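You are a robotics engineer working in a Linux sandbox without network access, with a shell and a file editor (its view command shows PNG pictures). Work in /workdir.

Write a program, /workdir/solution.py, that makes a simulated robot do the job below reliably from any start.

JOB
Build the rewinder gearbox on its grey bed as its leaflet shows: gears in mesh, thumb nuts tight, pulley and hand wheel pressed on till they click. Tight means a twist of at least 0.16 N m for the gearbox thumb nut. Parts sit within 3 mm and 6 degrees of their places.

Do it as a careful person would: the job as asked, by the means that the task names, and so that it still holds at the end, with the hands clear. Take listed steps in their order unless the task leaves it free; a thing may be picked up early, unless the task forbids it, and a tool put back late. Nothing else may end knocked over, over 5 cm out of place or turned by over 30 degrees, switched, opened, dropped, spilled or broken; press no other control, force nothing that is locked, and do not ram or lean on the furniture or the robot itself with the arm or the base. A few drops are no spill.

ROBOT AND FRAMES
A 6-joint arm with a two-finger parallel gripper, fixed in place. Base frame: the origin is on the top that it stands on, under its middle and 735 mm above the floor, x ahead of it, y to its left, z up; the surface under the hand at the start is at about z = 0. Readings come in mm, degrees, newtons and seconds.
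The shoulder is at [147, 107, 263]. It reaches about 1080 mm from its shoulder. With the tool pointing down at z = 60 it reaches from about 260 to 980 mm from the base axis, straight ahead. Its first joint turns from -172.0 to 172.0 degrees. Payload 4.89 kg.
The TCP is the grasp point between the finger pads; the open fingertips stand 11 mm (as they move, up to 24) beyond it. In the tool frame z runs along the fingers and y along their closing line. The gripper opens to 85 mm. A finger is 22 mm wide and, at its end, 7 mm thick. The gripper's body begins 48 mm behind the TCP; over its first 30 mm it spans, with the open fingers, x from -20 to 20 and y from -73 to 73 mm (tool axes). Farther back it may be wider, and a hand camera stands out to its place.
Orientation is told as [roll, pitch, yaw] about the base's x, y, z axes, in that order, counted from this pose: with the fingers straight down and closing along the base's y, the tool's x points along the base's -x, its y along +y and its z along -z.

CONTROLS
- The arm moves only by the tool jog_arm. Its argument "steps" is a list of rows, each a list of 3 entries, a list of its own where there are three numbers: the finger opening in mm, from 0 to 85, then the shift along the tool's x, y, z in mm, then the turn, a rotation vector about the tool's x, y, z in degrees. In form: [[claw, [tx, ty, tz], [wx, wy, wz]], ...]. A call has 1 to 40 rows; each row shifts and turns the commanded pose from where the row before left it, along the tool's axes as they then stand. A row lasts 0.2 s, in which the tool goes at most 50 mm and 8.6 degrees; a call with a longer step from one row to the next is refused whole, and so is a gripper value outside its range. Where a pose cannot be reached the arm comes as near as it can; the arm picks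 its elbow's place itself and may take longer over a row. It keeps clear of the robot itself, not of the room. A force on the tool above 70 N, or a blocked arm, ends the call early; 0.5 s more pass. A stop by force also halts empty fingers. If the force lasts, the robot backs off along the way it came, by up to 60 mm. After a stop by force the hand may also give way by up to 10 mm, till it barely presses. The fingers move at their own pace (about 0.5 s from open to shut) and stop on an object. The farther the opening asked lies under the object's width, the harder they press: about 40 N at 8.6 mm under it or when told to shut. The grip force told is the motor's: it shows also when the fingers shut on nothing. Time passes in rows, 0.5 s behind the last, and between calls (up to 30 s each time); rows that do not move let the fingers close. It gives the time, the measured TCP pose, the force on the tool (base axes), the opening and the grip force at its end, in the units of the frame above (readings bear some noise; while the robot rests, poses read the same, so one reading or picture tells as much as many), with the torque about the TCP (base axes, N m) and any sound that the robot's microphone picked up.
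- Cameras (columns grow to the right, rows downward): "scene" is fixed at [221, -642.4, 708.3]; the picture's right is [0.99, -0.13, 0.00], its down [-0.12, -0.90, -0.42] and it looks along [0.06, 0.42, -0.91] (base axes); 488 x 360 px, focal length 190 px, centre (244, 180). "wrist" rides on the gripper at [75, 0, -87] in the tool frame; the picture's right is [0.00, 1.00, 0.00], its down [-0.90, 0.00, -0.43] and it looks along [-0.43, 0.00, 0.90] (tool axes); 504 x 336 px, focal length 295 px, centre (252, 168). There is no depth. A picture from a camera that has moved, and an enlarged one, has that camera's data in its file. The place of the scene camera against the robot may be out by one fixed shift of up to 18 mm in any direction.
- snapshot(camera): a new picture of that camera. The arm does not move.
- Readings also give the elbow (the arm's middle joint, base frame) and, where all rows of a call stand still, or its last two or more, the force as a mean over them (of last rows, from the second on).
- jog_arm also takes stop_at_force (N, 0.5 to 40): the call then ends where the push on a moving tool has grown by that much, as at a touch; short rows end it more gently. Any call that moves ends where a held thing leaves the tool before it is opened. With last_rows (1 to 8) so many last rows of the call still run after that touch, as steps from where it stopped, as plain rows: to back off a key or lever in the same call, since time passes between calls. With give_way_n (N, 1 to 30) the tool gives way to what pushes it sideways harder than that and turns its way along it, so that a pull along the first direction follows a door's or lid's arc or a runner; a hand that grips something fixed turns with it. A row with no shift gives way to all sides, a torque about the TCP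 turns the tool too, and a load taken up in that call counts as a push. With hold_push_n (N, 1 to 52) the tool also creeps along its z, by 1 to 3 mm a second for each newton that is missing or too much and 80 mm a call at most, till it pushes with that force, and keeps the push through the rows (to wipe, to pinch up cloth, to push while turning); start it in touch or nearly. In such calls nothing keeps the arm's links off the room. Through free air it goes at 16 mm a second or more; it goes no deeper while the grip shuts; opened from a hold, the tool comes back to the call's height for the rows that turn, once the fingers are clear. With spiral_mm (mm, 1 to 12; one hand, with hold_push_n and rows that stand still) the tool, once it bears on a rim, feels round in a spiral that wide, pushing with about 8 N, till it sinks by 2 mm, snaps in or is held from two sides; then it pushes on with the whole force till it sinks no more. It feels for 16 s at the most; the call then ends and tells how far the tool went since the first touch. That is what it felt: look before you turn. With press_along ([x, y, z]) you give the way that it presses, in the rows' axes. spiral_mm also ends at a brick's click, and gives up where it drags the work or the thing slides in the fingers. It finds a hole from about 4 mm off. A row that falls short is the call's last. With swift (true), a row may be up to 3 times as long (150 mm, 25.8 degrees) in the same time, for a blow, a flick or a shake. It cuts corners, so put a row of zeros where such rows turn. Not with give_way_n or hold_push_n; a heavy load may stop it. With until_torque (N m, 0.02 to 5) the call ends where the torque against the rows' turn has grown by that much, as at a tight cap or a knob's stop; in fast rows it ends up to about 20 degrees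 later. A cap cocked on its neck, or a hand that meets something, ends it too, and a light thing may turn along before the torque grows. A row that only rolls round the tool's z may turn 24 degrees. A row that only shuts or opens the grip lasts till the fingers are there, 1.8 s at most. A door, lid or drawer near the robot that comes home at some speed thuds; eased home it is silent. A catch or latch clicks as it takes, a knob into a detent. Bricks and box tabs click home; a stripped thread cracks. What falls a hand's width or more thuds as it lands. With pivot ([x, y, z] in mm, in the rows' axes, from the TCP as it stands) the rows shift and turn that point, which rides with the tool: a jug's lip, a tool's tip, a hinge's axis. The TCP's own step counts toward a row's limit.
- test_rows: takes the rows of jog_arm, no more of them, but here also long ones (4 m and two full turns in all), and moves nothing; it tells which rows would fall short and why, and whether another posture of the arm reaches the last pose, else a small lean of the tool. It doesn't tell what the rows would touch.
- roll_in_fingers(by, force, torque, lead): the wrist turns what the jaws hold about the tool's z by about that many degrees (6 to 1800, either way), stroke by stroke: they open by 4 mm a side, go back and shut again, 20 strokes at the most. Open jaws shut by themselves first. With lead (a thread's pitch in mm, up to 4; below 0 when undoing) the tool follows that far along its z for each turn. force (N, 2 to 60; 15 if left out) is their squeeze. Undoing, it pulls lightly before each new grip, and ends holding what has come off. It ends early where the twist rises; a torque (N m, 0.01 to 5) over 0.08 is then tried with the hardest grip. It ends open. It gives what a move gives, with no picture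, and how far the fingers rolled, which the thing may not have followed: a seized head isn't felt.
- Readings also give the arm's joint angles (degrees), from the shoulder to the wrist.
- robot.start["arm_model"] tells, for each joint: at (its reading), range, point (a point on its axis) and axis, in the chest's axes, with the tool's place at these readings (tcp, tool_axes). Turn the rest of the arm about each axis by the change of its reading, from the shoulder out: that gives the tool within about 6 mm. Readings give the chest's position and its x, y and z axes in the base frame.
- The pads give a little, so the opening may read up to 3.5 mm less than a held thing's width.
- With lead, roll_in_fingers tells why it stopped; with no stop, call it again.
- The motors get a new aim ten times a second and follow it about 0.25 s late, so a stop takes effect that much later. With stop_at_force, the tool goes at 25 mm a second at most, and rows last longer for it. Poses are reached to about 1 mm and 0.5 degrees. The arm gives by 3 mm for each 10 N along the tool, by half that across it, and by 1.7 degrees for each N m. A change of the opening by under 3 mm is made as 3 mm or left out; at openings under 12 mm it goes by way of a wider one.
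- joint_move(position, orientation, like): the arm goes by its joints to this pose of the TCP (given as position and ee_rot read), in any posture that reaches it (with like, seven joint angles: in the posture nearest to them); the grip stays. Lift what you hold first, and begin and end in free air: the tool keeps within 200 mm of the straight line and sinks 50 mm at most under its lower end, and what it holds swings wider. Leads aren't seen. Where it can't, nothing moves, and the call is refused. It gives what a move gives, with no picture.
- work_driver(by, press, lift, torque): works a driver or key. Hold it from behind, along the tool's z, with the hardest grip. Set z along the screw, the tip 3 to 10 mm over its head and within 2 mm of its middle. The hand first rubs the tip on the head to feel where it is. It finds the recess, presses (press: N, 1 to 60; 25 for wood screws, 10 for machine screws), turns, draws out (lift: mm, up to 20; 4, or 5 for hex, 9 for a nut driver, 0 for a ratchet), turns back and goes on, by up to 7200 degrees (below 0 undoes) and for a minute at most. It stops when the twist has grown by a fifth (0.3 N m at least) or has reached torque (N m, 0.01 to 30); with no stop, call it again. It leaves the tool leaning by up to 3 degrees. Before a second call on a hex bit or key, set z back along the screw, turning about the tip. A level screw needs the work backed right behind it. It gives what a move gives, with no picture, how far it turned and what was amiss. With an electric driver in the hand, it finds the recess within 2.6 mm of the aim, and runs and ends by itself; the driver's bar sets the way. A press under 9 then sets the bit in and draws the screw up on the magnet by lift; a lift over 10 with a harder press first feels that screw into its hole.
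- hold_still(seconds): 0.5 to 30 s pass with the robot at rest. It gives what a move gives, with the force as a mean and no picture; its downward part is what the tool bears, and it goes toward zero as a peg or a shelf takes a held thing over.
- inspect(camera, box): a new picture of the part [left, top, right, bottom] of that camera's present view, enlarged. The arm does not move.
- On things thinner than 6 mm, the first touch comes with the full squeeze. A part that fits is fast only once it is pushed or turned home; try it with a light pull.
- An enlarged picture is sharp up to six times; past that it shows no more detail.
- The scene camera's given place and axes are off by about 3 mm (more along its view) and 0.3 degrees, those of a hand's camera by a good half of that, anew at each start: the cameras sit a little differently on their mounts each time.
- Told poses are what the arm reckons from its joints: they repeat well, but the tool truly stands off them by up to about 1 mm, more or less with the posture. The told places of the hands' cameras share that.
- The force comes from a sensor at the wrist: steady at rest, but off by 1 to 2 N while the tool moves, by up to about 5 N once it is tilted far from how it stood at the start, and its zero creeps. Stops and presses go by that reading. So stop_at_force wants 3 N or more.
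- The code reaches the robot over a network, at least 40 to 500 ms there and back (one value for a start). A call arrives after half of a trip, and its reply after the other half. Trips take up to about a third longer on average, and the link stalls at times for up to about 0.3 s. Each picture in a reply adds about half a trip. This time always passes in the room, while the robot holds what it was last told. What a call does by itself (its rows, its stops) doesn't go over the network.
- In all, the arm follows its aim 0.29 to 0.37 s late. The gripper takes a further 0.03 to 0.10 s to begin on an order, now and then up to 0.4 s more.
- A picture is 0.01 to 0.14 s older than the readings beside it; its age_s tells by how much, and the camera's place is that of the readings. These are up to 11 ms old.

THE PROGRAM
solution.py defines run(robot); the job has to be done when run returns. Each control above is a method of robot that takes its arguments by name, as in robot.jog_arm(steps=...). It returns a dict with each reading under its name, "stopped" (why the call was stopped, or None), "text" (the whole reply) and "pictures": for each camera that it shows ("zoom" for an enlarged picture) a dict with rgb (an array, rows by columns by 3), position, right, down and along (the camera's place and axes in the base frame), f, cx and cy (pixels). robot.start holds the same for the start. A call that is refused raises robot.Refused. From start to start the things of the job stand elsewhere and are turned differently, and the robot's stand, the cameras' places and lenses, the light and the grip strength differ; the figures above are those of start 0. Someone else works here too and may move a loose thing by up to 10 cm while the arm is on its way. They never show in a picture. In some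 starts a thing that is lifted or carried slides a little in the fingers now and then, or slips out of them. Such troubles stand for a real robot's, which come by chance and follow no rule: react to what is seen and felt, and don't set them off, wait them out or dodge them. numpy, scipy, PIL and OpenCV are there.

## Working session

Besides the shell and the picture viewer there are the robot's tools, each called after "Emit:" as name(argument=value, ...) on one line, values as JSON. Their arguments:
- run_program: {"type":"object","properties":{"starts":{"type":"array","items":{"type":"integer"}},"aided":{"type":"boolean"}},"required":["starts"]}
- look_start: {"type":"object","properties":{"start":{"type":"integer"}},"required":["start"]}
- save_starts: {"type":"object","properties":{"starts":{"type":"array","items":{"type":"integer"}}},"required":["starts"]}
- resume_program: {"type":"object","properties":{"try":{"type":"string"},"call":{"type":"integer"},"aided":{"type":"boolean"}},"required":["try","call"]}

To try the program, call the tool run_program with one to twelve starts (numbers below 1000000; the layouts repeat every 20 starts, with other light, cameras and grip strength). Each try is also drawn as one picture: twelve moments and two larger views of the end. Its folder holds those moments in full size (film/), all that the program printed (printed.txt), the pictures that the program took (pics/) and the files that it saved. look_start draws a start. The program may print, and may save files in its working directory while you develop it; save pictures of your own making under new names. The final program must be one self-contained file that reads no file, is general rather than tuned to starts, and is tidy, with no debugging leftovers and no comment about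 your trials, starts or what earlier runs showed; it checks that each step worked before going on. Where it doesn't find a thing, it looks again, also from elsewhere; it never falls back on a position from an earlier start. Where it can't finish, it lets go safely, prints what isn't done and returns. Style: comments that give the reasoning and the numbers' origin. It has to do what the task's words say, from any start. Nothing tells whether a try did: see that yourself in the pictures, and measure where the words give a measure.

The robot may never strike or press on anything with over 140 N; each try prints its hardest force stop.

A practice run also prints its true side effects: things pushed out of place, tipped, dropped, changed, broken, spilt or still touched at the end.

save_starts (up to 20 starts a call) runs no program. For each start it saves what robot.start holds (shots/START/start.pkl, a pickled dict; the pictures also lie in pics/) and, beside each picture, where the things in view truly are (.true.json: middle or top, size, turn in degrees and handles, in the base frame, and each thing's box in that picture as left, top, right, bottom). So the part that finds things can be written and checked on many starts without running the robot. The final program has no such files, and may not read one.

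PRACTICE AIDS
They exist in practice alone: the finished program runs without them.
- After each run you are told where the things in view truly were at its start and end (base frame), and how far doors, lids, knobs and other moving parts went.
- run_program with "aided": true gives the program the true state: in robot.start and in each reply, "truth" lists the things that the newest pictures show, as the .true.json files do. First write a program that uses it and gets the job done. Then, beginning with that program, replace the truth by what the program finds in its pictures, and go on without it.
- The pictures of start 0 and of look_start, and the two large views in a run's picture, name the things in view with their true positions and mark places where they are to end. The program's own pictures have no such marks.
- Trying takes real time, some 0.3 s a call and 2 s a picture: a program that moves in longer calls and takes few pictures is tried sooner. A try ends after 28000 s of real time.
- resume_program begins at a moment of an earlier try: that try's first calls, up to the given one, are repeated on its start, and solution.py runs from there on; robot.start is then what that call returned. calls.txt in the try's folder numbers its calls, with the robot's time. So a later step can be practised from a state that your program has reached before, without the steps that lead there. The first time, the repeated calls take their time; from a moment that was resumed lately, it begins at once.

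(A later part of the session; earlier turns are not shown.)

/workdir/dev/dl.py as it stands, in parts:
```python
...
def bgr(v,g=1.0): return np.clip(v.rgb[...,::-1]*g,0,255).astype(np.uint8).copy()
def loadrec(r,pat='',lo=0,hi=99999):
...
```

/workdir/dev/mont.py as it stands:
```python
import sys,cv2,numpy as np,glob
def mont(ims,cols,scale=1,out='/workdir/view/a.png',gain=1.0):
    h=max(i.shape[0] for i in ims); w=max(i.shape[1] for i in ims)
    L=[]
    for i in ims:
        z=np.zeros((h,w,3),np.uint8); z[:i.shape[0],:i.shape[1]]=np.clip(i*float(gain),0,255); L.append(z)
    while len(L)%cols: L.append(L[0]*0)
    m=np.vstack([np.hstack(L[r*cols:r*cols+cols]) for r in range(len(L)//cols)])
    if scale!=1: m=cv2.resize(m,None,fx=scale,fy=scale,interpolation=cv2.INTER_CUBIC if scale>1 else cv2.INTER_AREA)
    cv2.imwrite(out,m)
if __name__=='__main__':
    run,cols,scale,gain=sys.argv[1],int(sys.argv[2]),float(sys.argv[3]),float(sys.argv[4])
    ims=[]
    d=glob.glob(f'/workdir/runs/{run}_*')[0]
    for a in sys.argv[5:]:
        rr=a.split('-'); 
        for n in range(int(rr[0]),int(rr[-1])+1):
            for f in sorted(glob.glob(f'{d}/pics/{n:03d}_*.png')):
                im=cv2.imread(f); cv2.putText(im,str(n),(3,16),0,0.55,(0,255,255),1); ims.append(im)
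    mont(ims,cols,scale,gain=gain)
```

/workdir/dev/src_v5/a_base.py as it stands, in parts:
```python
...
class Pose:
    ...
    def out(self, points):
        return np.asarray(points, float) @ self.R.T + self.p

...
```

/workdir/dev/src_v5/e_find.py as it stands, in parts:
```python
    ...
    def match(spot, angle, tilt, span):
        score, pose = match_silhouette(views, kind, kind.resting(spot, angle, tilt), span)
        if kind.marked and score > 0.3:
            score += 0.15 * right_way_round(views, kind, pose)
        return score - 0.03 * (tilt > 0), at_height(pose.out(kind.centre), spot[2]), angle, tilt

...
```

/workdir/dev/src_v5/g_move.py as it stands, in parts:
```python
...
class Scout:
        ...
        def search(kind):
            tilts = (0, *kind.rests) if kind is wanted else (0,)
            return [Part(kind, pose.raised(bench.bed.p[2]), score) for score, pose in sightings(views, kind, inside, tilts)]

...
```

Emit:
run_program(starts=[2,19,3,11,6,4,12,7,10,14,18], aided=true)

```text
start 2: the program ran to its end; ended at 1377 s after 830 calls; force stops 0; side effects: none; picture: runs/032_start2/film.png
truly, at the start (base frame, mm): steel shaft middle [323.0, -113.0, 40.0], turned -37.0 degrees; short gear spacer middle [460.0, -224.0, 4.0], turned -60.0 degrees; purple gear wheel middle [729.0, -635.0, 31.0], turned 55.0 degrees; steel shaft middle [350.0, -134.0, 40.0], turned -37.0 degrees; medium gear spacer middle [323.0, -358.0, 9.0], turned 126.0 degrees; green gear wheel middle [253.0, -395.0, 10.0], turned -52.0 degrees; steel shaft middle [378.0, -154.0, 40.0], turned -37.0 degrees; long gear spacer middle [290.0, -342.0, 14.0], turned 117.0 degrees; yellow gear wheel middle [863.0, -432.0, 10.0], turned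 83.0 degrees; steel shaft middle [405.0, -174.0, 40.0], turned -37.0 degrees; extra long gear spacer middle [297.0, -272.0, 19.0], turned 68.0 degrees; orange gear wheel middle [257.0, -65.0, 16.0], turned 160.0 degrees; cover pillar middle [634.0, -576.0, 25.0], turned 93.0 degrees; cover pillar middle [569.0, -578.0, 25.0], turned 132.0 degrees; gearbox cover middle [429.0, -480.0, 4.0], turned -25.0 degrees; gearbox thumb nut middle [661.0, -708.0, 7.0], turned 101.0 degrees
truly, at the end (base frame, mm): steel shaft middle [510.0, -362.0, 42.0], turned -34.0 degrees; purple gear wheel middle [729.0, -635.0, 31.0], turned 55.0 degrees; steel shaft middle [406.0, -211.0, 36.0], turned -34.0 degrees; medium gear spacer middle [323.0, -358.0, 9.0], turned 126.0 degrees; green gear wheel middle [253.0, -395.0, 10.0], turned -52.0 degrees; steel shaft middle [485.0, -336.0, 42.0], turned -49.0 degrees; long gear spacer middle [290.0, -342.0, 14.0], turned 117.0 degrees; yellow gear wheel middle [863.0, -432.0, 10.0], turned 83.0 degrees; steel shaft middle [435.0, -224.0, 36.0], turned -49.0 degrees; extra long gear spacer middle [297.0, -272.0, 19.0], turned 68.0 degrees; orange gear wheel middle [257.0, -65.0, 16.0], turned 160.0 degrees; cover pillar middle [634.0, -576.0, 25.0], turned 93.0 degrees; cover pillar middle [569.0, -578.0, 25.0], turned 132.0 degrees; gearbox cover middle [429.0, -480.0, 4.0], turned -25.0 degrees; gearbox thumb nut middle [661.0, -708.0, 7.0], turned 101.0 degrees; gearbox thumb nut middle [583.0, -290.0, 7.0], turned 50.0 degrees
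Unfinished('no shaft could be found and picked up')

start 19: the program ran to its end; ended at 2655 s after 1624 calls; force stops 0; side effects: none; picture: runs/032_start19/film.png
truly, at the start (base frame, mm): purple gear wheel middle [856.0, 220.0, 31.0], turned 51.0 degrees; medium gear spacer middle [416.0, 289.0, 9.0], turned -17.0 degrees; green gear wheel middle [493.0, -39.0, 10.0], turned 7.0 degrees; steel shaft middle [309.0, 188.0, 40.0], turned -26.0 degrees; long gear spacer middle [533.0, 281.0, 14.0], turned -1.0 degrees; yellow gear wheel middle [942.0, 221.0, 10.0], turned -96.0 degrees; steel shaft middle [340.0, 173.0, 40.0], turned -26.0 degrees; extra long gear spacer middle [688.0, 48.0, 19.0], turned -4.0 degrees; orange gear wheel middle [256.0, 411.0, 16.0], turned 65.0 degrees; cover pillar middle [529.0, 26.0, 25.0], turned -169.0 degrees; cover pillar middle [627.0, 157.0, 25.0], turned -67.0 degrees; gearbox cover middle [529.0, 89.0, 4.0], turned 9.0 degrees; gearbox thumb nut middle [697.0, -45.0, 7.0], turned -106.0 degrees; gearbox thumb nut middle [528.0, 153.0, 7.0], turned 11.0 degrees; hand wheel middle [869.0, 37.0, 19.0], turned -149.0 degrees; gearbox leaflet middle [585.0, 451.0, 133.0], turned 0.0 degrees
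truly, at the end (base frame, mm): steel shaft middle [567.0, 205.0, 42.0], turned -18.0 degrees; purple gear wheel middle [856.0, 220.0, 31.0], turned 51.0 degrees; steel shaft middle [603.0, 205.0, 42.0], turned 92.0 degrees; green gear wheel middle [493.0, -39.0, 10.0], turned 7.0 degrees; steel shaft middle [531.0, 205.0, 42.0], turned -25.0 degrees; long gear spacer middle [570.0, 359.0, 16.0], turned 11.0 degrees; yellow gear wheel middle [942.0, 221.0, 10.0], turned -96.0 degrees; steel shaft middle [639.0, 205.0, 42.0], turned -109.0 degrees; extra long gear spacer middle [688.0, 48.0, 19.0], turned -4.0 degrees; orange gear wheel middle [256.0, 411.0, 16.0], turned 65.0 degrees; cover pillar middle [529.0, 26.0, 25.0], turned -169.0 degrees; cover pillar middle [627.0, 157.0, 25.0], turned -67.0 degrees; gearbox cover middle [529.0, 89.0, 4.0], turned 9.0 degrees; gearbox thumb nut middle [697.0, -45.0, 7.0], turned -106.0 degrees; gearbox thumb nut middle [528.0, 153.0, 7.0], turned 11.0 degrees; belt pulley middle [891.0, 388.0, 7.0], turned -54.0 degrees
truly, parts that move: brown flat box lid flap turns from 90 (shut) to 0 (open) degrees: 0 at the start, 0 to 0 on the way, 0 at the end; brown flat box right lid wing turns from 90 (shut) to 0 (open) degrees: 0 at the start, 0 to 0 on the way, 0 at the end
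done

start 3: the program ran to its end; ended at 1372 s after 635 calls; force stops 0; side effects: none; picture: runs/032_start3/film.png
truly, at the start (base frame, mm): purple gear wheel middle [689.0, -572.0, 31.0], turned -104.0 degrees; medium gear spacer middle [269.0, -234.0, 9.0], turned -1.0 degrees; green gear wheel middle [357.0, -392.0, 10.0], turned 61.0 degrees; yellow gear wheel middle [520.0, -616.0, 10.0], turned -57.0 degrees; steel shaft middle [462.0, -178.0, 40.0], turned -62.0 degrees; extra long gear spacer middle [581.0, -156.0, 19.0], turned 144.0 degrees; orange gear wheel middle [308.0, -67.0, 16.0], turned -45.0 degrees; cover pillar middle [785.0, -560.0, 25.0], turned -49.0 degrees; cover pillar middle [621.0, -183.0, 25.0], turned 34.0 degrees; gearbox cover middle [459.0, -321.0, 4.0], turned -49.0 degrees; gearbox thumb nut middle [440.0, -418.0, 7.0], turned 67.0 degrees; gearbox thumb nut middle [737.0, -335.0, 7.0], turned 66.0 degrees; belt pulley middle [752.0, -492.0, 7.0], turned 176.0 degrees; hand wheel middle [904.0, -365.0, 19.0], turned 118.0 degrees
truly, at the end (base frame, mm): steel shaft middle [632.0, -342.0, 42.0], turned -95.0 degrees; short gear spacer middle [741.0, -397.0, 4.0], turned 22.0 degrees; purple gear wheel middle [689.0, -572.0, 31.0], turned -104.0 degrees; steel shaft middle [606.0, -317.0, 42.0], turned -128.0 degrees; green gear wheel middle [357.0, -392.0, 10.0], turned 61.0 degrees; steel shaft middle [581.0, -291.0, 42.0], turned -170.0 degrees; long gear spacer middle [626.0, -234.0, 14.0], turned -146.0 degrees; yellow gear wheel middle [520.0, -616.0, 10.0], turned -57.0 degrees; steel shaft middle [555.0, -266.0, 42.0], turned -21.0 degrees; cover pillar middle [785.0, -560.0,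 25.0], turned -49.0 degrees; gearbox cover middle [459.0, -321.0, 4.0], turned -49.0 degrees; gearbox thumb nut middle [440.0, -418.0, 7.0], turned 67.0 degrees; gearbox thumb nut middle [737.0, -335.0, 7.0], turned 66.0 degrees; belt pulley middle [752.0, -492.0, 7.0], turned 176.0 degrees; hand wheel middle [904.0, -365.0, 19.0], turned 118.0 degrees; shaft rack middle [437.0, -132.0, 10.0], turned -62.0 degrees
done

start 11: the program ran to its end; ended at 2334 s after 1084 calls; force stops 0; side effects: none; picture: runs/032_start11/film.png
truly, at the start (base frame, mm): steel shaft middle [504.0, 19.0, 40.0], turned -67.0 degrees; short gear spacer middle [315.0, -117.0, 4.0], turned -157.0 degrees; purple gear wheel middle [847.0, -347.0, 31.0], turned -25.0 degrees; steel shaft middle [517.0, -12.0, 40.0], turned -67.0 degrees; medium gear spacer middle [485.0, -103.0, 9.0], turned -34.0 degrees; green gear wheel middle [638.0, -325.0, 10.0], turned -36.0 degrees; steel shaft middle [530.0, -44.0, 40.0], turned -67.0 degrees; yellow gear wheel middle [776.0, -434.0, 10.0], turned -56.0 degrees; steel shaft middle [543.0, -75.0, 40.0], turned -67.0 degrees; extra long gear spacer middle [493.0, -219.0, 19.0], turned -54.0 degrees; orange gear wheel middle [284.0, -258.0, 16.0], turned 52.0 degrees; cover pillar middle [874.0, -424.0, 25.0], turned -49.0 degrees; gearbox cover middle [427.0, -281.0, 4.0], turned 137.0 degrees; gearbox thumb nut middle [559.0, -296.0, 7.0], turned -151.0 degrees; gearbox thumb nut middle [541.0, -413.0, 7.0], turned -97.0 degrees; belt pulley middle [608.0, -403.0, 7.0], turned -33.0 degrees
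truly, at the end (base frame, mm): steel shaft middle [652.0, -220.0, 42.0], turned -69.0 degrees; short gear spacer middle [315.0, -117.0, 4.0], turned -157.0 degrees; purple gear wheel middle [847.0, -347.0, 31.0], turned -25.0 degrees; steel shaft middle [654.0, -256.0, 42.0], turned -20.0 degrees; medium gear spacer middle [485.0, -103.0, 9.0], turned -34.0 degrees; green gear wheel middle [638.0, -325.0, 10.0], turned -36.0 degrees; steel shaft middle [626.0, -195.0, 42.0], turned -65.0 degrees; long gear spacer middle [739.0, -198.0, 14.0], turned 108.0 degrees; yellow gear wheel middle [776.0, -434.0, 10.0], turned -56.0 degrees; steel shaft middle [567.0, -106.0, 36.0], turned -44.0 degrees; extra long gear spacer middle [493.0, -219.0, 19.0], turned -54.0 degrees; orange gear wheel middle [284.0, -258.0, 16.0], turned 52.0 degrees; cover pillar middle [933.0, -399.0, 25.0], turned -111.0 degrees; cover pillar middle [874.0, -424.0, 25.0], turned -49.0 degrees; gearbox cover middle [427.0, -281.0, 4.0], turned 137.0 degrees; gearbox thumb nut middle [559.0, -296.0, 7.0], turned -151.0 degrees
Unfinished('no shaft could be found and picked up')

start 6: the program ran to its end; ended at 1586 s after 758 calls; force stops 0; side effects: none; picture: runs/032_start6/film.png
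truly, at the start (base frame, mm): short gear spacer middle [366.0, -218.0, 4.0], turned 152.0 degrees; purple gear wheel middle [818.0, -258.0, 31.0], turned -54.0 degrees; green gear wheel middle [520.0, -194.0, 10.0], turned -113.0 degrees; long gear spacer middle [339.0, -181.0, 14.0], turned -31.0 degrees; yellow gear wheel middle [877.0, -522.0, 10.0], turned 55.0 degrees; extra long gear spacer middle [530.0, 128.0, 19.0], turned 9.0 degrees; orange gear wheel middle [574.0, 53.0, 16.0], turned 30.0 degrees; cover pillar middle [873.0, -381.0, 25.0], turned 157.0 degrees; cover pillar middle [838.0, -469.0, 25.0], turned -159.0 degrees; gearbox cover middle [559.0, -505.0, 4.0], turned 148.0 degrees; gearbox thumb nut middle [618.0, -83.0, 7.0], turned 129.0 degrees; gearbox thumb nut middle [578.0, -266.0, 7.0], turned 142.0 degrees; belt pulley middle [964.0, -397.0, 7.0], turned 7.0 degrees; hand wheel middle [653.0, -440.0, 19.0], turned -42.0 degrees
truly, at the end (base frame, mm): steel shaft middle [702.0, -271.0, 42.0], turned -30.0 degrees; short gear spacer middle [626.0, -195.0, 26.0], turned -1.0 degrees; purple gear wheel middle [818.0, -258.0, 31.0], turned -54.0 degrees; steel shaft middle [677.0, -246.0, 42.0], turned -30.0 degrees; medium gear spacer middle [652.0, -220.0, 31.0], turned -13.0 degrees; green gear wheel middle [520.0, -194.0, 10.0], turned -113.0 degrees; steel shaft middle [652.0, -220.0, 42.0], turned -31.0 degrees; long gear spacer middle [677.0, -246.0, 36.0], turned 39.0 degrees; yellow gear wheel middle [877.0, -522.0, 10.0], turned 55.0 degrees; steel shaft middle [626.0, -195.0, 42.0], turned -31.0 degrees; extra long gear spacer middle [702.0, -271.0, 41.0], turned -108.0 degrees; orange gear wheel middle [574.0, 53.0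, 16.0], turned 30.0 degrees; cover pillar middle [873.0, -381.0, 25.0], turned 157.0 degrees; cover pillar middle [838.0, -469.0, 25.0], turned -159.0 degrees; gearbox cover middle [559.0, -505.0, 4.0], turned 148.0 degrees; gearbox thumb nut middle [618.0, -83.0, 7.0], turned 129.0 degrees
done

start 4: the program ran to its end; ended at 1274 s after 736 calls; force stops 0; side effects: none; picture: runs/032_start4/film.png
truly, at the start (base frame, mm): steel shaft middle [467.0, -139.0, 40.0], turned -30.0 degrees; short gear spacer middle [397.0, -296.0, 4.0], turned 121.0 degrees; purple gear wheel middle [819.0, -575.0, 31.0], turned 110.0 degrees; steel shaft middle [496.0, -156.0, 40.0], turned -30.0 degrees; medium gear spacer middle [445.0, -364.0, 9.0], turned 32.0 degrees; green gear wheel middle [326.0, -363.0, 10.0], turned 74.0 degrees; steel shaft middle [526.0, -173.0, 40.0], turned -30.0 degrees; long gear spacer middle [421.0, -175.0, 14.0], turned -73.0 degrees; yellow gear wheel middle [918.0, -399.0, 10.0], turned -114.0 degrees; steel shaft middle [555.0, -190.0, 40.0], turned -30.0 degrees; extra long gear spacer middle [237.0, -210.0, 19.0], turned -24.0 degrees; orange gear wheel middle [186.0, -168.0, 16.0], turned 123.0 degrees; cover pillar middle [704.0, -565.0, 25.0], turned 11.0 degrees; cover pillar middle [544.0, -498.0, 25.0], turned 138.0 degrees; gearbox cover middle [429.0, -536.0, 4.0], turned -8.0 degrees; gearbox thumb nut middle [608.0, -707.0, 7.0], turned 94.0 degrees
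truly, at the end (base frame, mm): steel shaft middle [596.0, -377.0, 42.0], turned -35.0 degrees; short gear spacer middle [511.0, -325.0, 10.0], turned 145.0 degrees; purple gear wheel middle [819.0, -575.0, 31.0], turned 110.0 degrees; steel shaft middle [571.0, -352.0, 42.0], turned -35.0 degrees; medium gear spacer middle [445.0, -364.0, 9.0], turned 32.0 degrees; green gear wheel middle [326.0, -363.0, 10.0], turned 74.0 degrees; steel shaft middle [545.0, -326.0, 42.0], turned -35.0 degrees; yellow gear wheel middle [918.0, -399.0, 10.0], turned -114.0 degrees; steel shaft middle [520.0, -301.0, 42.0], turned -35.0 degrees; extra long gear spacer middle [237.0, -210.0, 19.0], turned -24.0 degrees; orange gear wheel middle [186.0, -168.0, 16.0], turned 123.0 degrees; cover pillar middle [704.0, -565.0, 25.0], turned 11.0 degrees; cover pillar middle [544.0, -498.0, 25.0], turned 138.0 degrees; gearbox cover middle [429.0, -536.0, 4.0], turned -8.0 degrees; gearbox thumb nut middle [608.0, -707.0, 7.0], turned 94.0 degrees; gearbox thumb nut middle [670.0, -533.0, 7.0], turned -107.0 degrees
Unfinished('no short spacer could be found and picked up')

start 12: the program ran to its end; ended at 1521 s after 953 calls; force stops 0; side effects: gb gear3 on the floor; picture: runs/032_start12/film.png
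truly, at the start (base frame, mm): steel shaft middle [404.0, -81.0, 40.0], turned -47.0 degrees; short gear spacer middle [227.0, -272.0, 4.0], turned 17.0 degrees; purple gear wheel middle [848.0, -487.0, 31.0], turned 109.0 degrees; steel shaft middle [428.0, -106.0, 40.0], turned -47.0 degrees; medium gear spacer middle [426.0, -314.0, 9.0], turned 83.0 degrees; green gear wheel middle [351.0, -384.0, 10.0], turned -129.0 degrees; steel shaft middle [451.0, -131.0, 40.0], turned -47.0 degrees; long gear spacer middle [518.0, -206.0, 14.0], turned -36.0 degrees; yellow gear wheel middle [682.0, -497.0, 10.0], turned -58.0 degrees; steel shaft middle [474.0, -155.0, 40.0], turned -47.0 degrees; extra long gear spacer middle [413.0, -227.0, 19.0], turned 34.0 degrees; orange gear wheel middle [288.0, -140.0, 16.0], turned -177.0 degrees; cover pillar middle [715.0, -681.0, 25.0], turned 167.0 degrees; cover pillar middle [616.0, -300.0, 25.0], turned 40.0 degrees; gearbox cover middle [413.0, -472.0, 4.0], turned 69.0 degrees; gearbox thumb nut middle [780.0, -650.0, 7.0], turned 39.0 degrees
truly, at the end (base frame, mm): steel shaft middle [597.0, -378.0, 42.0], turned -56.0 degrees; purple gear wheel middle [520.0, -301.0, 61.0], turned 92.0 degrees; steel shaft middle [571.0, -352.0, 42.0], turned -55.0 degrees; green gear wheel middle [545.0, -327.0, 50.0], turned 170.0 degrees; steel shaft middle [546.0, -327.0, 42.0], turned -58.0 degrees; long gear spacer middle [571.0, -352.0, 36.0], turned -38.0 degrees; yellow gear wheel middle [571.0, -352.0, 60.0], turned 177.0 degrees; extra long gear spacer middle [597.0, -377.0, 41.0], turned 39.0 degrees; cover pillar middle [715.0, -681.0, 25.0], turned 167.0 degrees; cover pillar middle [670.0, -260.0, 9.0], turned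 47.0 degrees; gearbox cover middle [413.0, -472.0, 4.0], turned 69.0 degrees; gearbox thumb nut middle [780.0, -650.0, 7.0], turned 39.0 degrees; gearbox thumb nut middle [460.0, -622.0, 7.0], turned 135.0 degrees; belt pulley middle [775.0, -463.0, 7.0], turned -37.0 degrees; hand wheel middle [617.0, -580.0, 19.0], turned 22.0 degrees; gearbox leaflet middle [711.0, -153.0, 133.0], turned -43.0 degrees
Unfinished('no orange gear could be found and picked up')

start 7: the program ran to its end; ended at 1511 s after 881 calls; force stops 0; side effects: gb pillar1 on the floor; picture: runs/032_start7/film.png
truly, at the start (base frame, mm): purple gear wheel middle [647.0, -530.0, 31.0], turned -152.0 degrees; green gear wheel middle [240.0, -264.0, 10.0], turned -141.0 degrees; steel shaft middle [420.0, -164.0, 40.0], turned -48.0 degrees; yellow gear wheel middle [560.0, -624.0, 10.0], turned -49.0 degrees; steel shaft middle [443.0, -189.0, 40.0], turned -48.0 degrees; orange gear wheel middle [249.0, -109.0, 16.0], turned -178.0 degrees; cover pillar middle [561.0, -338.0, 25.0], turned -20.0 degrees; cover pillar middle [478.0, -465.0, 25.0], turned 57.0 degrees; gearbox cover middle [345.0, -554.0, 4.0], turned -141.0 degrees; gearbox thumb nut middle [520.0, -265.0, 7.0], turned -19.0 degrees; gearbox thumb nut middle [540.0, -536.0, 7.0], turned -22.0 degrees; belt pulley middle [727.0, -687.0, 7.0], turned -163.0 degrees; hand wheel middle [766.0, -495.0, 19.0], turned -59.0 degrees; gearbox leaflet middle [659.0, -179.0, 133.0], turned -48.0 degrees; shaft rack middle [408.0, -152.0, 10.0], turned -48.0 degrees
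truly, at the end (base frame, mm): purple gear wheel middle [485.0, -336.0, 61.0], turned 69.0 degrees; steel shaft middle [536.0, -387.0, 42.0], turned -46.0 degrees; green gear wheel middle [510.0, -362.0, 50.0], turned 33.0 degrees; steel shaft middle [510.0, -362.0, 42.0], turned -41.0 degrees; yellow gear wheel middle [535.0, -387.0, 60.0], turned 7.0 degrees; steel shaft middle [485.0, -336.0, 42.0], turned -58.0 degrees; orange gear wheel middle [562.0, -413.0, 76.0], turned 82.0 degrees; cover pillar middle [561.0, -338.0, 25.0], turned -20.0 degrees; cover pillar middle [103.0, -1220.0, -726.0], turned -79.0 degrees; gearbox cover middle [345.0, -554.0, 4.0], turned -141.0 degrees; gearbox thumb nut middle [540.0, -536.0, 7.0], turned -22.0 degrees; belt pulley middle [727.0, -687.0, 7.0], turned -163.0 degrees; hand wheel middle [766.0, -495.0, 19.0], turned -59.0 degrees; gearbox leaflet middle [659.0, -179.0, 133.0], turned -48.0 degrees
truly, parts that move: brown flat box lid flap turns from 90 (shut) to 0 (open) degrees: 0 at the start, 0 to 0 on the way, 0 at the end; brown flat box right lid wing turns from 90 (shut) to 0 (open) degrees: 0 at the start, 0 to 0 on the way, 0 at the end
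done

start 10: the program ran to its end; ended at 1421 s after 790 calls; force stops 0; side effects: none; picture: runs/032_start10/film.png
truly, at the start (base frame, mm): short gear spacer middle [529.0, -209.0, 4.0], turned -120.0 degrees; purple gear wheel middle [602.0, -359.0, 31.0], turned -103.0 degrees; medium gear spacer middle [369.0, -373.0, 9.0], turned 15.0 degrees; green gear wheel middle [451.0, -73.0, 10.0], turned -21.0 degrees; steel shaft middle [580.0, -11.0, 40.0], turned -32.0 degrees; yellow gear wheel middle [818.0, -456.0, 10.0], turned -93.0 degrees; steel shaft middle [608.0, -30.0, 40.0], turned -32.0 degrees; extra long gear spacer middle [353.0, -123.0, 19.0], turned -105.0 degrees; orange gear wheel middle [769.0, -201.0, 16.0], turned 98.0 degrees; cover pillar middle [516.0, -145.0, 25.0], turned 176.0 degrees; cover pillar middle [576.0, -289.0, 25.0], turned -62.0 degrees; gearbox cover middle [443.0, -252.0, 4.0], turned -40.0 degrees; gearbox thumb nut middle [535.0, -442.0, 7.0], turned 46.0 degrees; gearbox thumb nut middle [764.0, -553.0, 7.0], turned -168.0 degrees; belt pulley middle [869.0, -386.0, 7.0], turned -13.0 degrees; hand wheel middle [623.0, -614.0, 19.0], turned 110.0 degrees
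truly, at the end (base frame, mm): purple gear wheel middle [626.0, -195.0, 61.0], turned -93.0 degrees; steel shaft middle [677.0, -246.0, 42.0], turned -50.0 degrees; green gear wheel middle [652.0, -221.0, 50.0], turned -35.0 degrees; steel shaft middle [652.0, -221.0, 42.0], turned -60.0 degrees; yellow gear wheel middle [677.0, -246.0, 60.0], turned -82.0 degrees; steel shaft middle [626.0, -195.0, 42.0], turned -56.0 degrees; orange gear wheel middle [703.0, -272.0, 76.0], turned 96.0 degrees; cover pillar middle [594.0, -163.0, 47.0], turned -94.0 degrees; cover pillar middle [738.0, -290.0, 47.0], turned -61.0 degrees; gearbox cover middle [665.0, -233.0, 75.0], turned 135.0 degrees; gearbox thumb nut middle [535.0, -442.0, 7.0], turned 46.0 degrees; gearbox thumb nut middle [764.0, -553.0, 7.0], turned -168.0 degrees; belt pulley middle [869.0, -386.0, 7.0], turned -13.0 degrees; hand wheel middle [623.0, -614.0, 19.0], turned 110.0 degrees; gearbox leaflet middle [834.0, -38.0, 133.0], turned -46.0 degrees; shaft rack middle [565.0, -2.0, 10.0], turned -33.0 degrees
done

start 14: the program ran to its end; ended at 2268 s after 1096 calls; force stops 0; side effects: none; picture: runs/032_start14/film.png
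truly, at the start (base frame, mm): steel shaft middle [404.0, -88.0, 40.0], turned -58.0 degrees; short gear spacer middle [705.0, -222.0, 4.0], turned -76.0 degrees; purple gear wheel middle [763.0, -695.0, 31.0], turned -77.0 degrees; medium gear spacer middle [467.0, -58.0, 9.0], turned -6.0 degrees; green gear wheel middle [534.0, 1.0, 10.0], turned 165.0 degrees; steel shaft middle [440.0, -146.0, 40.0], turned -58.0 degrees; long gear spacer middle [500.0, -82.0, 14.0], turned 22.0 degrees; yellow gear wheel middle [827.0, -355.0, 10.0], turned 128.0 degrees; steel shaft middle [458.0, -174.0, 40.0], turned -58.0 degrees; extra long gear spacer middle [342.0, -304.0, 19.0], turned 116.0 degrees; orange gear wheel middle [207.0, -105.0, 16.0], turned 133.0 degrees; cover pillar middle [854.0, -530.0, 25.0], turned 137.0 degrees; cover pillar middle [739.0, -365.0, 25.0], turned 173.0 degrees; gearbox cover middle [718.0, -491.0, 4.0], turned -44.0 degrees; gearbox thumb nut middle [559.0, -316.0, 7.0], turned -31.0 degrees; gearbox thumb nut middle [529.0, -611.0, 7.0], turned 128.0 degrees
truly, at the end (base frame, mm): purple gear wheel middle [591.0, -230.0, 61.0], turned 49.0 degrees; steel shaft middle [642.0, -281.0, 42.0], turned -63.0 degrees; green gear wheel middle [617.0, -255.0, 50.0], turned 133.0 degrees; steel shaft middle [616.0, -256.0, 42.0], turned -52.0 degrees; yellow gear wheel middle [642.0, -281.0, 60.0], turned 121.0 degrees; orange gear wheel middle [668.0, -307.0, 76.0], turned -98.0 degrees; cover pillar middle [700.0, -339.0, 47.0], turned -124.0 degrees; gearbox cover middle [629.0, -269.0, 75.0], turned -45.0 degrees; gearbox thumb nut middle [558.0, -198.0, 86.0], turned -66.0 degrees; gearbox thumb nut middle [700.0, -339.0,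 86.0], turned 133.0 degrees; belt pulley middle [591.0, -230.0, 88.0], turned 17.0 degrees; hand wheel middle [668.0, -307.0, 100.0], turned 115.0 degrees; shaft rack middle [431.0, -131.0, 10.0], turned -58.0 degrees; gearbox leaflet middle [814.0, -108.0, 133.0], turned -46.0 degrees
done

start 18: the program ran to its end; ended at 1637 s after 843 calls; force stops 0; side effects: none; picture: runs/032_start18/film.png
truly, at the start (base frame, mm): steel shaft middle [443.0, -108.0, 40.0], turned -44.0 degrees; purple gear wheel middle [636.0, -277.0, 31.0], turned 111.0 degrees; medium gear spacer middle [329.0, -322.0, 9.0], turned -101.0 degrees; green gear wheel middle [342.0, -40.0, 10.0], turned -152.0 degrees; long gear spacer middle [542.0, -512.0, 14.0], turned -110.0 degrees; yellow gear wheel middle [800.0, -621.0, 10.0], turned 110.0 degrees; steel shaft middle [516.0, -179.0, 40.0], turned -44.0 degrees; extra long gear spacer middle [550.0, -207.0, 19.0], turned 37.0 degrees; orange gear wheel middle [499.0, -423.0, 16.0], turned 100.0 degrees; cover pillar middle [774.0, -420.0, 25.0], turned 105.0 degrees; cover pillar middle [512.0, -606.0, 25.0], turned -167.0 degrees; gearbox cover middle [351.0, -415.0, 4.0], turned 59.0 degrees; gearbox thumb nut middle [416.0, -549.0, 7.0], turned -120.0 degrees; gearbox thumb nut middle [473.0, -507.0, 7.0], turned 64.0 degrees; belt pulley middle [664.0, -776.0, 7.0], turned 134.0 degrees; hand wheel middle [642.0, -566.0, 19.0], turned 141.0 degrees
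truly, at the end (base frame, mm): purple gear wheel middle [520.0, -301.0, 61.0], turned 104.0 degrees; green gear wheel middle [546.0, -326.0, 50.0], turned -44.0 degrees; steel shaft middle [546.0, -326.0, 42.0], turned -51.0 degrees; yellow gear wheel middle [571.0, -352.0, 60.0], turned -153.0 degrees; orange gear wheel middle [597.0, -378.0, 76.0], turned 113.0 degrees; cover pillar middle [629.0, -410.0, 47.0], turned -150.0 degrees; gearbox cover middle [558.0, -340.0, 75.0], turned 135.0 degrees; gearbox thumb nut middle [629.0, -410.0, 86.0], turned 22.0 degrees; belt pulley middle [520.0, -301.0, 88.0], turned -118.0 degrees; hand wheel middle [579.0, -359.0, 106.0], turned 145.0 degrees; shaft rack middle [479.0, -144.0, 10.0], turned -44.0 degrees; gearbox leaflet middle [745.0, -168.0, 133.0], turned -46.0 degrees
done
```

```bash
cd /workdir && cat > dev/ev.sh <<'E'
#!/bin/bash
# events of a run, compact
grep -E "${2:-SLIP|LUMP|ANY|STUDY|MISSING|NOWAY|TROUBLE|NO GRIP|LAND|DRAG|STRANGE|PICK.*tilt [1-9]}" runs/$1/dev.txt | sed -E 's/np.float64//g; s/array//g; s/([0-9])\.[0-9]{1,2}([] ,)])/\1\2/g; s/([0-9])\.([] ,)])/\1\2/g; s/  */ /g; s/ n 8//; s/gear wheel/gear/' | cut -c1-${3:-120}
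E
cat > dev/ev.py <<'E'
import sys,re
pat=sys.argv[2] if len(sys.argv)>2 and sys.argv[2] else r'SLIP|LUMP|ANY|STUDY|MISSING|NOWAY|TROUBLE|NO GRIP|LAND|DRAG|STRANGE|PICK.*tilt [1-9]'
n=0; out=[]
for l in open(f'/workdir/runs/{sys.argv[1]}/dev.txt'):
    m=re.match(r'  #(\d+)',l)
    if m: n=int(m[1])
    if re.search(pat,l):
        l=re.sub(r'np.float\d+|array|[(),]| n 8','',l.strip())
        l=re.sub(r'-?\d+\.\d*',lambda m: m[0] if 0<abs(float(m[0]))<1.2 else str(round(float(m[0]))),l)
        out.append(f'{n} '+re.sub(r'\s+',' ',l).replace('[ ','[').replace(' ]',']')[:int(sys.argv[5]) if len(sys.argv)>5 else 125])
a=int(sys.argv[3]) if len(sys.argv)>3 else 0; b=int(sys.argv[4]) if len(sys.argv)>4 else 999
print('==',sys.argv[1],len(out)); print('\n'.join(out[a:b]))
E
rm dev/ev.sh; python dev/ev.py 032_start2 'SLIP|LUMP|ANY|STUDY|MISSING|NOWAY|TROUBLE|NO GRIP|LAND|DRAG|STRANGE|PICK' 0 48
```

```text
== 032_start2 60
73 PICK shaft [405 -175 40] tilt 0 lean 0 yaw -47 room 18 w 8
90 SLIP shaft [434 -224 183]
127 LUMP shaft 6 [532 -391 112] []
137 ANY 0.07 [524 -398 116] 58
137 PICK shaft [378 -154 40] tilt 0 lean 0 yaw -47 room 18 w 8
161 PICK shaft [351 -134 40] tilt 0 lean 0 yaw -47 room 18 w 8
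179 SLIP shaft [406 -212 182]
217 LUMP shaft 6 [643 -459 116] []
228 ANY 0.16 [640 -456 122] 81
228 PICK shaft [324 -113 40] tilt 0 lean 0 yaw -47 room 18 w 8
252 PICK shaft [405 -175 40] tilt 0 lean 0 yaw -47 room 18 w 8
261 MISSING
269 PICK shaft [378 -154 40] tilt 0 lean 0 yaw -46 room 18 w 8
276 MISSING
284 PICK shaft [351 -134 40] tilt 0 lean 0 yaw -47 room 18 w 8
291 MISSING
302 PICK shaft [323 -114 40] tilt 0 lean 0 yaw -47 room 18 w 8
309 MISSING
381 LUMP shaft 6 [610 -489 22] []
391 ANY 0.09 [612 -497 20] 122
391 PICK shaft [406 -175 40] tilt 0 lean 0 yaw -47 room 18 w 8
399 MISSING
407 PICK shaft [378 -154 40] tilt 0 lean 0 yaw -46 room 18 w 8
414 MISSING
422 PICK shaft [351 -134 40] tilt 0 lean 0 yaw -46 room 18 w 8
429 MISSING
440 PICK shaft [323 -114 40] tilt 0 lean 0 yaw -47 room 18 w 8
447 MISSING
458 PICK shaft [362 -113 36] tilt 0 lean 0 yaw -128 room 8 w 8
465 MISSING
476 PICK shaft [406 -174 40] tilt 0 lean 0 yaw -46 room 18 w 8
481 MISSING
488 PICK shaft [381 -156 40] tilt 0 lean 0 yaw -46 room 18 w 8
495 MISSING
503 PICK shaft [354 -136 40] tilt 0 lean 0 yaw -46 room 18 w 8
510 MISSING
521 PICK shaft [323 -114 40] tilt 0 lean 0 yaw -47 room 18 w 8
528 MISSING
596 LUMP shaft 6 [418 -290 77] []
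606 ANY 0.27 [423 -285 73] 49
606 PICK shaft [406 -174 40] tilt 0 lean 0 yaw -46 room 18 w 8
614 MISSING
622 PICK shaft [378 -154 40] tilt 0 lean 0 yaw -46 room 18 w 8
629 MISSING
637 PICK shaft [354 -136 40] tilt 0 lean 0 yaw -46 room 18 w 8
644 MISSING
655 PICK shaft [324 -113 40] tilt 0 lean 0 yaw -47 room 18 w 8
662 MISSING
```

```bash
cd /workdir && python dev/ev.py 032_start19 'SLIP|LUMP|ANY|STUDY|NOWAY|TROUBLE|NO GRIP|LAND|DRAG|PICK.*tilt [1-9]' 0 60 105; python dev/ev.py 032_start3 'SLIP|LUMP|ANY|STUDY|MISSING|NOWAY|TROUBLE|NO GRIP|LAND|DRAG|PICK.*tilt [1-9]' 0 30 105
```

```text
== 032_start19 70
92 SLIP shaft [400 181 182]
129 LUMP shaft 6 [727 241 115] []
139 ANY 0.19 [719 237 127] 166
181 SLIP shaft [572 212 184]
225 LUMP shaft 6 [727 241 114] []
235 ANY 0.29 [705 242 122] 103
246 STUDY shaft 3 [0.05 0.86] [570 349 3] free 1.0 [569 348 4] 93 [571 347 4 90]
246 NOWAY
246 DRAG shaft [569 348 4] [0 -60 0] 6
272 STUDY shaft 3 [0.07 0.9] [571 346 3] free 0.96 [570 345 5] 88 [571 344 4 90]
272 NOWAY
272 DRAG shaft [571 346 3] [0 -60 0] 7
298 STUDY shaft 3 [0.07 0.89] [571 347 3] free 0.98 [571 346 5] 92 [571 345 4 90]
298 NOWAY
298 DRAG shaft [571 347 3] [0 -60 0] 7
324 STUDY shaft 3 [0.09 0.86] [572 346 3] free 0.92 [571 346 4] 92 [571 344 4 90]
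324 NOWAY
324 DRAG shaft [572 346 3] [0 -60 0] 7
350 STUDY shaft 3 [0.13 0.89] [571 341 3] free 0.93 [571 340 4] 91 [572 339 4 90]
350 NOWAY
350 DRAG shaft [571 341 3] [0 -60 0] 7
376 STUDY shaft 3 [0.13 0.9] [572 334 3] free 0.94 [572 334 3] 92 [571 333 4 90]
376 NOWAY
534 LUMP shaft 6 [731 249 107] []
544 ANY 0.29 [714 282 107] 97
554 STUDY shaft 3 [0.13 0.9] [571 334 3] free 0.94 [571 334 4] 92 [571 333 4 90]
554 NOWAY
554 DRAG shaft [571 334 3] [-16 -58 0] 7
583 STUDY shaft 3 [0.13 0.89] [571 332 3] free 0.92 [570 332 3] 91 [570 331 4 90]
583 NOWAY
583 DRAG shaft [571 332 3] [0 -60 0] 3
612 STUDY shaft 3 [0.13 0.91] [570 334 3] free 0.94 [570 334 4] 93 [571 333 4 90]
612 NOWAY
612 DRAG shaft [570 334 3] [0 -60 0] 3
638 STUDY shaft 3 [0.07 0.87] [571 333 3] free 0.92 [570 333 3] 94 [571 332 4 90]
638 NOWAY
638 DRAG shaft [571 333 3] [0 -60 0] 3
667 STUDY shaft 3 [0.11 0.88] [570 330 3] free 0.92 [570 330 4] 92 [570 329 4 90]
667 PICK shaft [571 330 3] tilt 90 lean -14 yaw 174 room -5 w 8
677 LAND shaft slant 76 lean 76 tilt 0
700 SLIP shaft [567 275 182]
733 LUMP shaft 6 [730 241 116] []
744 ANY 0.17 [724 241 122] 80
754 STUDY shaft 3 [0.05 0.82] [518 278 3] free 0.87 [518 277 5] 86 [517 277 4 90]
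754 PICK shaft [518 278 3] tilt 90 lean -14 yaw -3 room 6 w 8
764 LAND shaft slant 76 lean 76 tilt 0
767 SLIP shaft [491 282 143]
803 LUMP shaft 6 [730 241 114] []
813 ANY 0.28 [715 240 123] 80
823 STUDY shaft 3 [0.06 0.82] [518 280 3] free 0.86 [518 280 3] 89 [518 279 4 90]
823 PICK shaft [517 279 3] tilt 90 lean -14 yaw -2 room 7 w 8
833 LAND shaft slant 76 lean 76 tilt 0
930 STUDY shaft 3 [0.15 0.5] [1104 178 3] free 0.54 [1105 177 2] 77 []
941 STUDY shaft 0 [0 -0.03] [1170 168 35] free 0 [1170 168 35] 0 []
959 STUDY shaft 3 [0.11 0.08] [-7 336 35] free 0.14 [-6 338 38] 10 []
1029 STUDY shaft 3 [0.09 0.45] [993 319 3] free 0.55 [995 320 1.06] 87 []
1124 STUDY shaft 3 [0.16 0.09] [-24 334 35] free 0.18 [-25 334 39] 15 []
1236 LUMP shaft 6 [728 241 115] []
1246 ANY 0.23 [723 234 136] 164
1257 STUDY shaft 3 [0.14 0.49] [1104 177 3] free 0.53 [1105 177 3] 97 []
== 032_start3 30
91 SLIP shaft [554 -241 182]
136 LUMP shaft 6 [488 -205 115] []
147 ANY 0.25 [489 -209 119] 103
157 STUDY shaft 3 [0.06 0.67] [635 -222 3] free 0.76 [635 -222 6] 86 [635 -221 4 90]
157 PICK shaft [635 -220 3] tilt 90 lean 0 yaw -20 room 10 w 8
167 LAND shaft slant -90 lean 0 tilt 90
190 STUDY shaft 3 [0.02 0.71] [578 -487 3] free 0.79 [578 -487 5] 91 [579 -487 4 90]
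190 PICK shaft [580 -488 3] tilt 90 lean -10 yaw 47 room 30 w 8
200 LAND shaft slant 80 lean 80 tilt 0
247 SLIP shaft [483 -186 183]
280 LUMP shaft 6 [489 -206 116] [463 -227 6 93]
290 ANY 0.35 [489 -210 123] 95
301 STUDY shaft 3 [0.04 0.45] [460 -226 3] free 0.81 [463 -226 7] 86 [463 -227 6 93]
301 PICK shaft [463 -226 3] tilt 86 lean 35 yaw -93 room 4 w 8
311 LAND shaft slant -59 lean -59 tilt 0
359 SLIP shaft [623 -309 182]
403 LUMP shaft 6 [488 -203 115] []
413 ANY 0.29 [489 -209 122] 97
423 STUDY shaft 3 [0.04 0.73] [668 -254 3] free 0.77 [669 -254 4] 91 [669 -255 4 90]
423 PICK shaft [668 -254 3] tilt 90 lean 0 yaw 47 room 17 w 8
433 LAND shaft slant -90 lean 0 tilt 90
456 STUDY shaft 3 [0.03 0.71] [577 -485 3] free 0.85 [576 -486 6] 89 [577 -485 4 90]
456 PICK shaft [577 -487 3] tilt 89 lean 31 yaw 47 room 18 w 8
466 LAND shaft slant -58 lean -58 tilt 0
513 SLIP shaft [492 -182 183]
550 LUMP shaft 6 [488 -205 116] [493 -182 36 0]
560 ANY 0.28 [488 -209 122] 95
568 MISSING
598 LUMP shaft 6 [488 -205 115] [493 -182 36 0]
608 ANY 0.23 [491 -212 122] 106
```

```bash
cd /workdir && python - <<'E'
import sys; sys.path.insert(0,'dev')
from dl import *
ims=[]
for r,lo,hi in (('031_start2',236,245),('032_start19',238,247),('032_start19',366,377)):
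    d=loadrec(r,'study',lo,hi); ims+=[bgr(v,1.25) for v in d['views'][:2]]
mont(ims,3,0.7)
E
python dev/ev.py 032_start11 'SLIP|ANY|STUDY|NOWAY|TROUBLE|NO GRIP|LAND|DRAG|PICK.*tilt [1-9]' 0 22 105
```

```text
== 032_start11 15
93 SLIP shaft [566 -106 183]
137 ANY 0.1 [537 -191 91] 145
179 SLIP shaft [538 -43 182]
226 ANY 0.08 [556 -156 73] 117
298 ANY 0.16 [758 -336 95] 107
314 SLIP shaft [657 -258 182]
369 ANY 0.19 [654 -257 60] 179
471 ANY 0.14 [657 -257 76] 132
518 ANY 0.14 [658 -255 67] 156
612 ANY 0.14 [657 -251 69] 139
728 ANY 0.18 [655 -256 62] 179
774 ANY 0.15 [751 -329 98] 105
870 ANY 0.15 [656 -257 76] 131
985 ANY 0.15 [759 -337 94] 107
1033 ANY 0.18 [655 -256 61] 179
```

View /workdir/view/a.png

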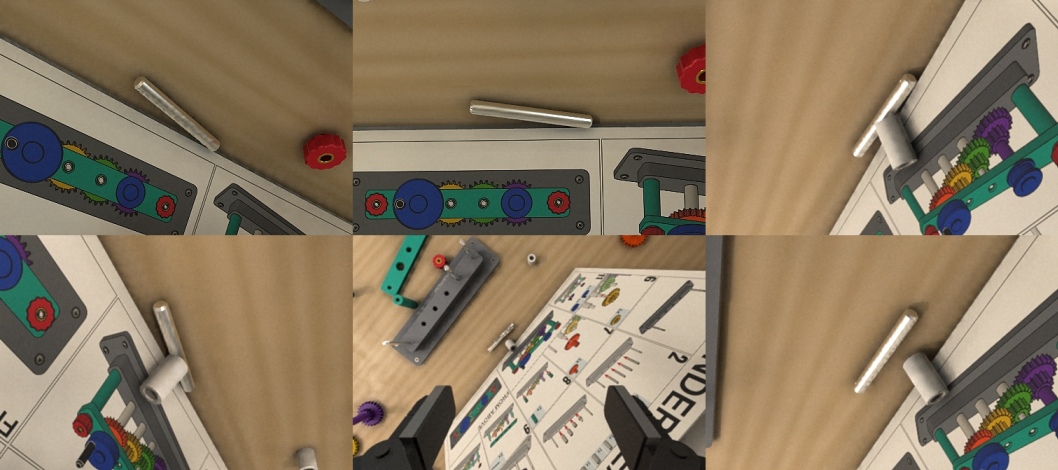

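```bash
cd /workdir && for s in 18 4 6; do python dev/ev.py 032_start$s 'SLIP|LUMP|ANY|STUDY|MISSING|NOWAY|TROUBLE|NO GRIP|LAND|DRAG|PICK.*tilt [1-9]' 0 30 110; done;  python dev/ev.py 032_start18 'seen|PRESS|PICK hand|PUT hand' -12 999
```

```text
== 032_start18 16
296 MISSING
341 LAND green gear slant 14 lean 14 tilt 0
387 LAND yellow gear slant -19 lean -19 tilt 0
570 SLIP thumb nut [619 -425 135]
611 LUMP thumb nut 6 [596 -376 92] []
621 ANY 0.11 [596 -389 86] 149
631 STUDY thumb nut 3 [0.41 0.79 0.3] [549 -483 12] free 0.78 [549 -483 13] 93 [551 -483 13 90]
631 PICK thumb nut [549 -483 12] tilt 90 lean -32 yaw 2 room 29 w 25
641 LAND thumb nut slant 58 lean 58 tilt 0
658 STUDY thumb nut 3 [0.81 0.51 0.37] [600 -496 8] free 0.73 [600 -496 8] 2 [600 -495 7 0]
705 LAND pulley slant -24 lean -24 tilt 0
729 SLIP pulley [533 -309 133]
770 LUMP pulley 6 [543 -316 79] [543 -315 86 0]
781 ANY 0.81 [544 -315 86] 1
781 PICK pulley [544 -315 86] tilt 1 lean 0 yaw -50 room 3 w 34
831 SLIP hand wheel [588 -367 132]
== 032_start4 39
188 SLIP short spacer [511 -325 132]
229 LUMP short spacer 6 [442 -254 103] []
239 ANY 0.11 [440 -245 108] 115
268 STUDY short spacer 3 [0.42 0.44] [871 -648 7] free 0.49 [872 -649 4] 95 []
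268 MISSING
285 STUDY short spacer 2 [0.43 0.44] [898 -675 7] free 0.51 [898 -675 7] 112 []
285 MISSING
305 STUDY short spacer 3 [0.43 0.44] [870 -649 7] free 0.5 [871 -649 5] 101 []
305 MISSING
322 STUDY short spacer 2 [0.43 0.45] [897 -675 7] free 0.48 [897 -675 7] 93 []
322 MISSING
342 STUDY short spacer 3 [0.42 0.43] [871 -648 7] free 0.49 [872 -649 5] 112 []
342 MISSING
359 STUDY short spacer 2 [0.43 0.44] [897 -675 7] free 0.5 [898 -675 6] 73 []
359 MISSING
388 STUDY short spacer 3 [0.42 0.43] [871 -648 7] free 0.49 [871 -649 6] 73 []
388 MISSING
405 STUDY short spacer 2 [0.43 0.43] [898 -675 7] free 0.5 [899 -675 6] 68 []
405 MISSING
471 LUMP short spacer 6 [442 -253 104] []
481 ANY 0.18 [448 -254 108] 42
519 STUDY short spacer 3 [0.43 0.45] [871 -648 7] free 0.5 [871 -649 6] 79 []
519 MISSING
540 STUDY short spacer 3 [0.44 0.46] [871 -648 7] free 0.51 [872 -649 6] 79 []
540 MISSING
557 STUDY short spacer 2 [0.43 0.45] [897 -675 7] free 0.51 [898 -675 7] 113 []
557 MISSING
577 STUDY short spacer 3 [0.42 0.44] [869 -649 7] free 0.54 [869 -649 7] 121 []
577 MISSING
594 STUDY short spacer 2 [0.42 0.44] [897 -675 7] free 0.5 [898 -675 6] 70 []
== 032_start6 27
192 SLIP short spacer [632 -202 133]
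236 LUMP short spacer 6 [772 -321 114] []
247 ANY 0.09 [769 -318 116] 53
258 STUDY short spacer 3 [0.57 0.82] [478 -378 7] free 0.87 [478 -378 7] 90 [478 -378 8 90]
258 PICK short spacer [478 -378 7] tilt 90 lean -13 yaw -50 room 30 w 15
268 LAND short spacer slant 77 lean 53 tilt 24
308 STUDY short spacer 3 [0.83 0.52] [482 -360 4] free 0.84 [482 -360 4] 3 [482 -360 4 0]
349 SLIP medium spacer [643 -210 133]
393 LUMP medium spacer 6 [776 -323 112] []
404 ANY 0.07 [784 -331 110] 11
414 STUDY medium spacer 3 [0.83 0.55] [611 -280 9] free 0.84 [611 -280 9] 1 [611 -280 9 0]
456 SLIP long spacer [700 -252 136]
500 LUMP long spacer 6 [765 -317 115] []
511 ANY 0.11 [777 -336 112] 87
521 STUDY long spacer 3 [0.4 0.79] [775 -246 7] free 0.84 [775 -247 8] 90 [775 -247 8 90]
521 PICK long spacer [776 -246 7] tilt 90 lean 10 yaw -21 room 6 w 28
531 LAND long spacer slant -80 lean 10 tilt 90
554 STUDY long spacer 3 [0.3 0.82] [479 -334 7] free 0.85 [479 -334 8] 90 [479 -333 8 90]
554 PICK long spacer [479 -334 7] tilt 90 lean 62 yaw -38 room 10 w 15
564 LAND long spacer slant -28 lean -28 tilt 0
580 STUDY long spacer 3 [0.84 0.43] [481 -332 14] free 0.84 [481 -332 14] 0 [479 -333 8 90]
587 MISSING
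627 STUDY long spacer 3 [0.84 0.41] [552 -285 14] free 0.85 [552 -285 14] 0 []
668 SLIP extra long spacer [715 -251 147]
709 LUMP extra long spacer 6 [765 -316 115] []
720 ANY 0.11 [776 -334 119] 43
730 STUDY extra long spacer 3 [0.67 0.53] [797 -169 19] free 0.68 [797 -169 19] 2 [797 -168 19 0]
== 032_start18 32
685 seen 0.83 0.8 [[0 0 7] 0]
690 PRESS 5 0.3 [] [1. -0.2 1.]
731 seen 0.12 0.24 []
734 seen 0.22 0.17 []
737 seen 0.16 0.18 []
806 seen 0.59 0.96 []
811 PRESS 12 0.5 [] [0.7 1. 2]
812 PRESS 24 -0.8 ['snap'] [0.1 0.7 2]
813 PICK hand wheel [643 -566 6] tilt 0 lean 0 yaw -50 room 30 w 56
827 PUT hand wheel 54 10 -45 slant 0
833 seen 0.07 0.85 []
838 PRESS 12 9 ['snap'] [0.9 0.7 2]
```

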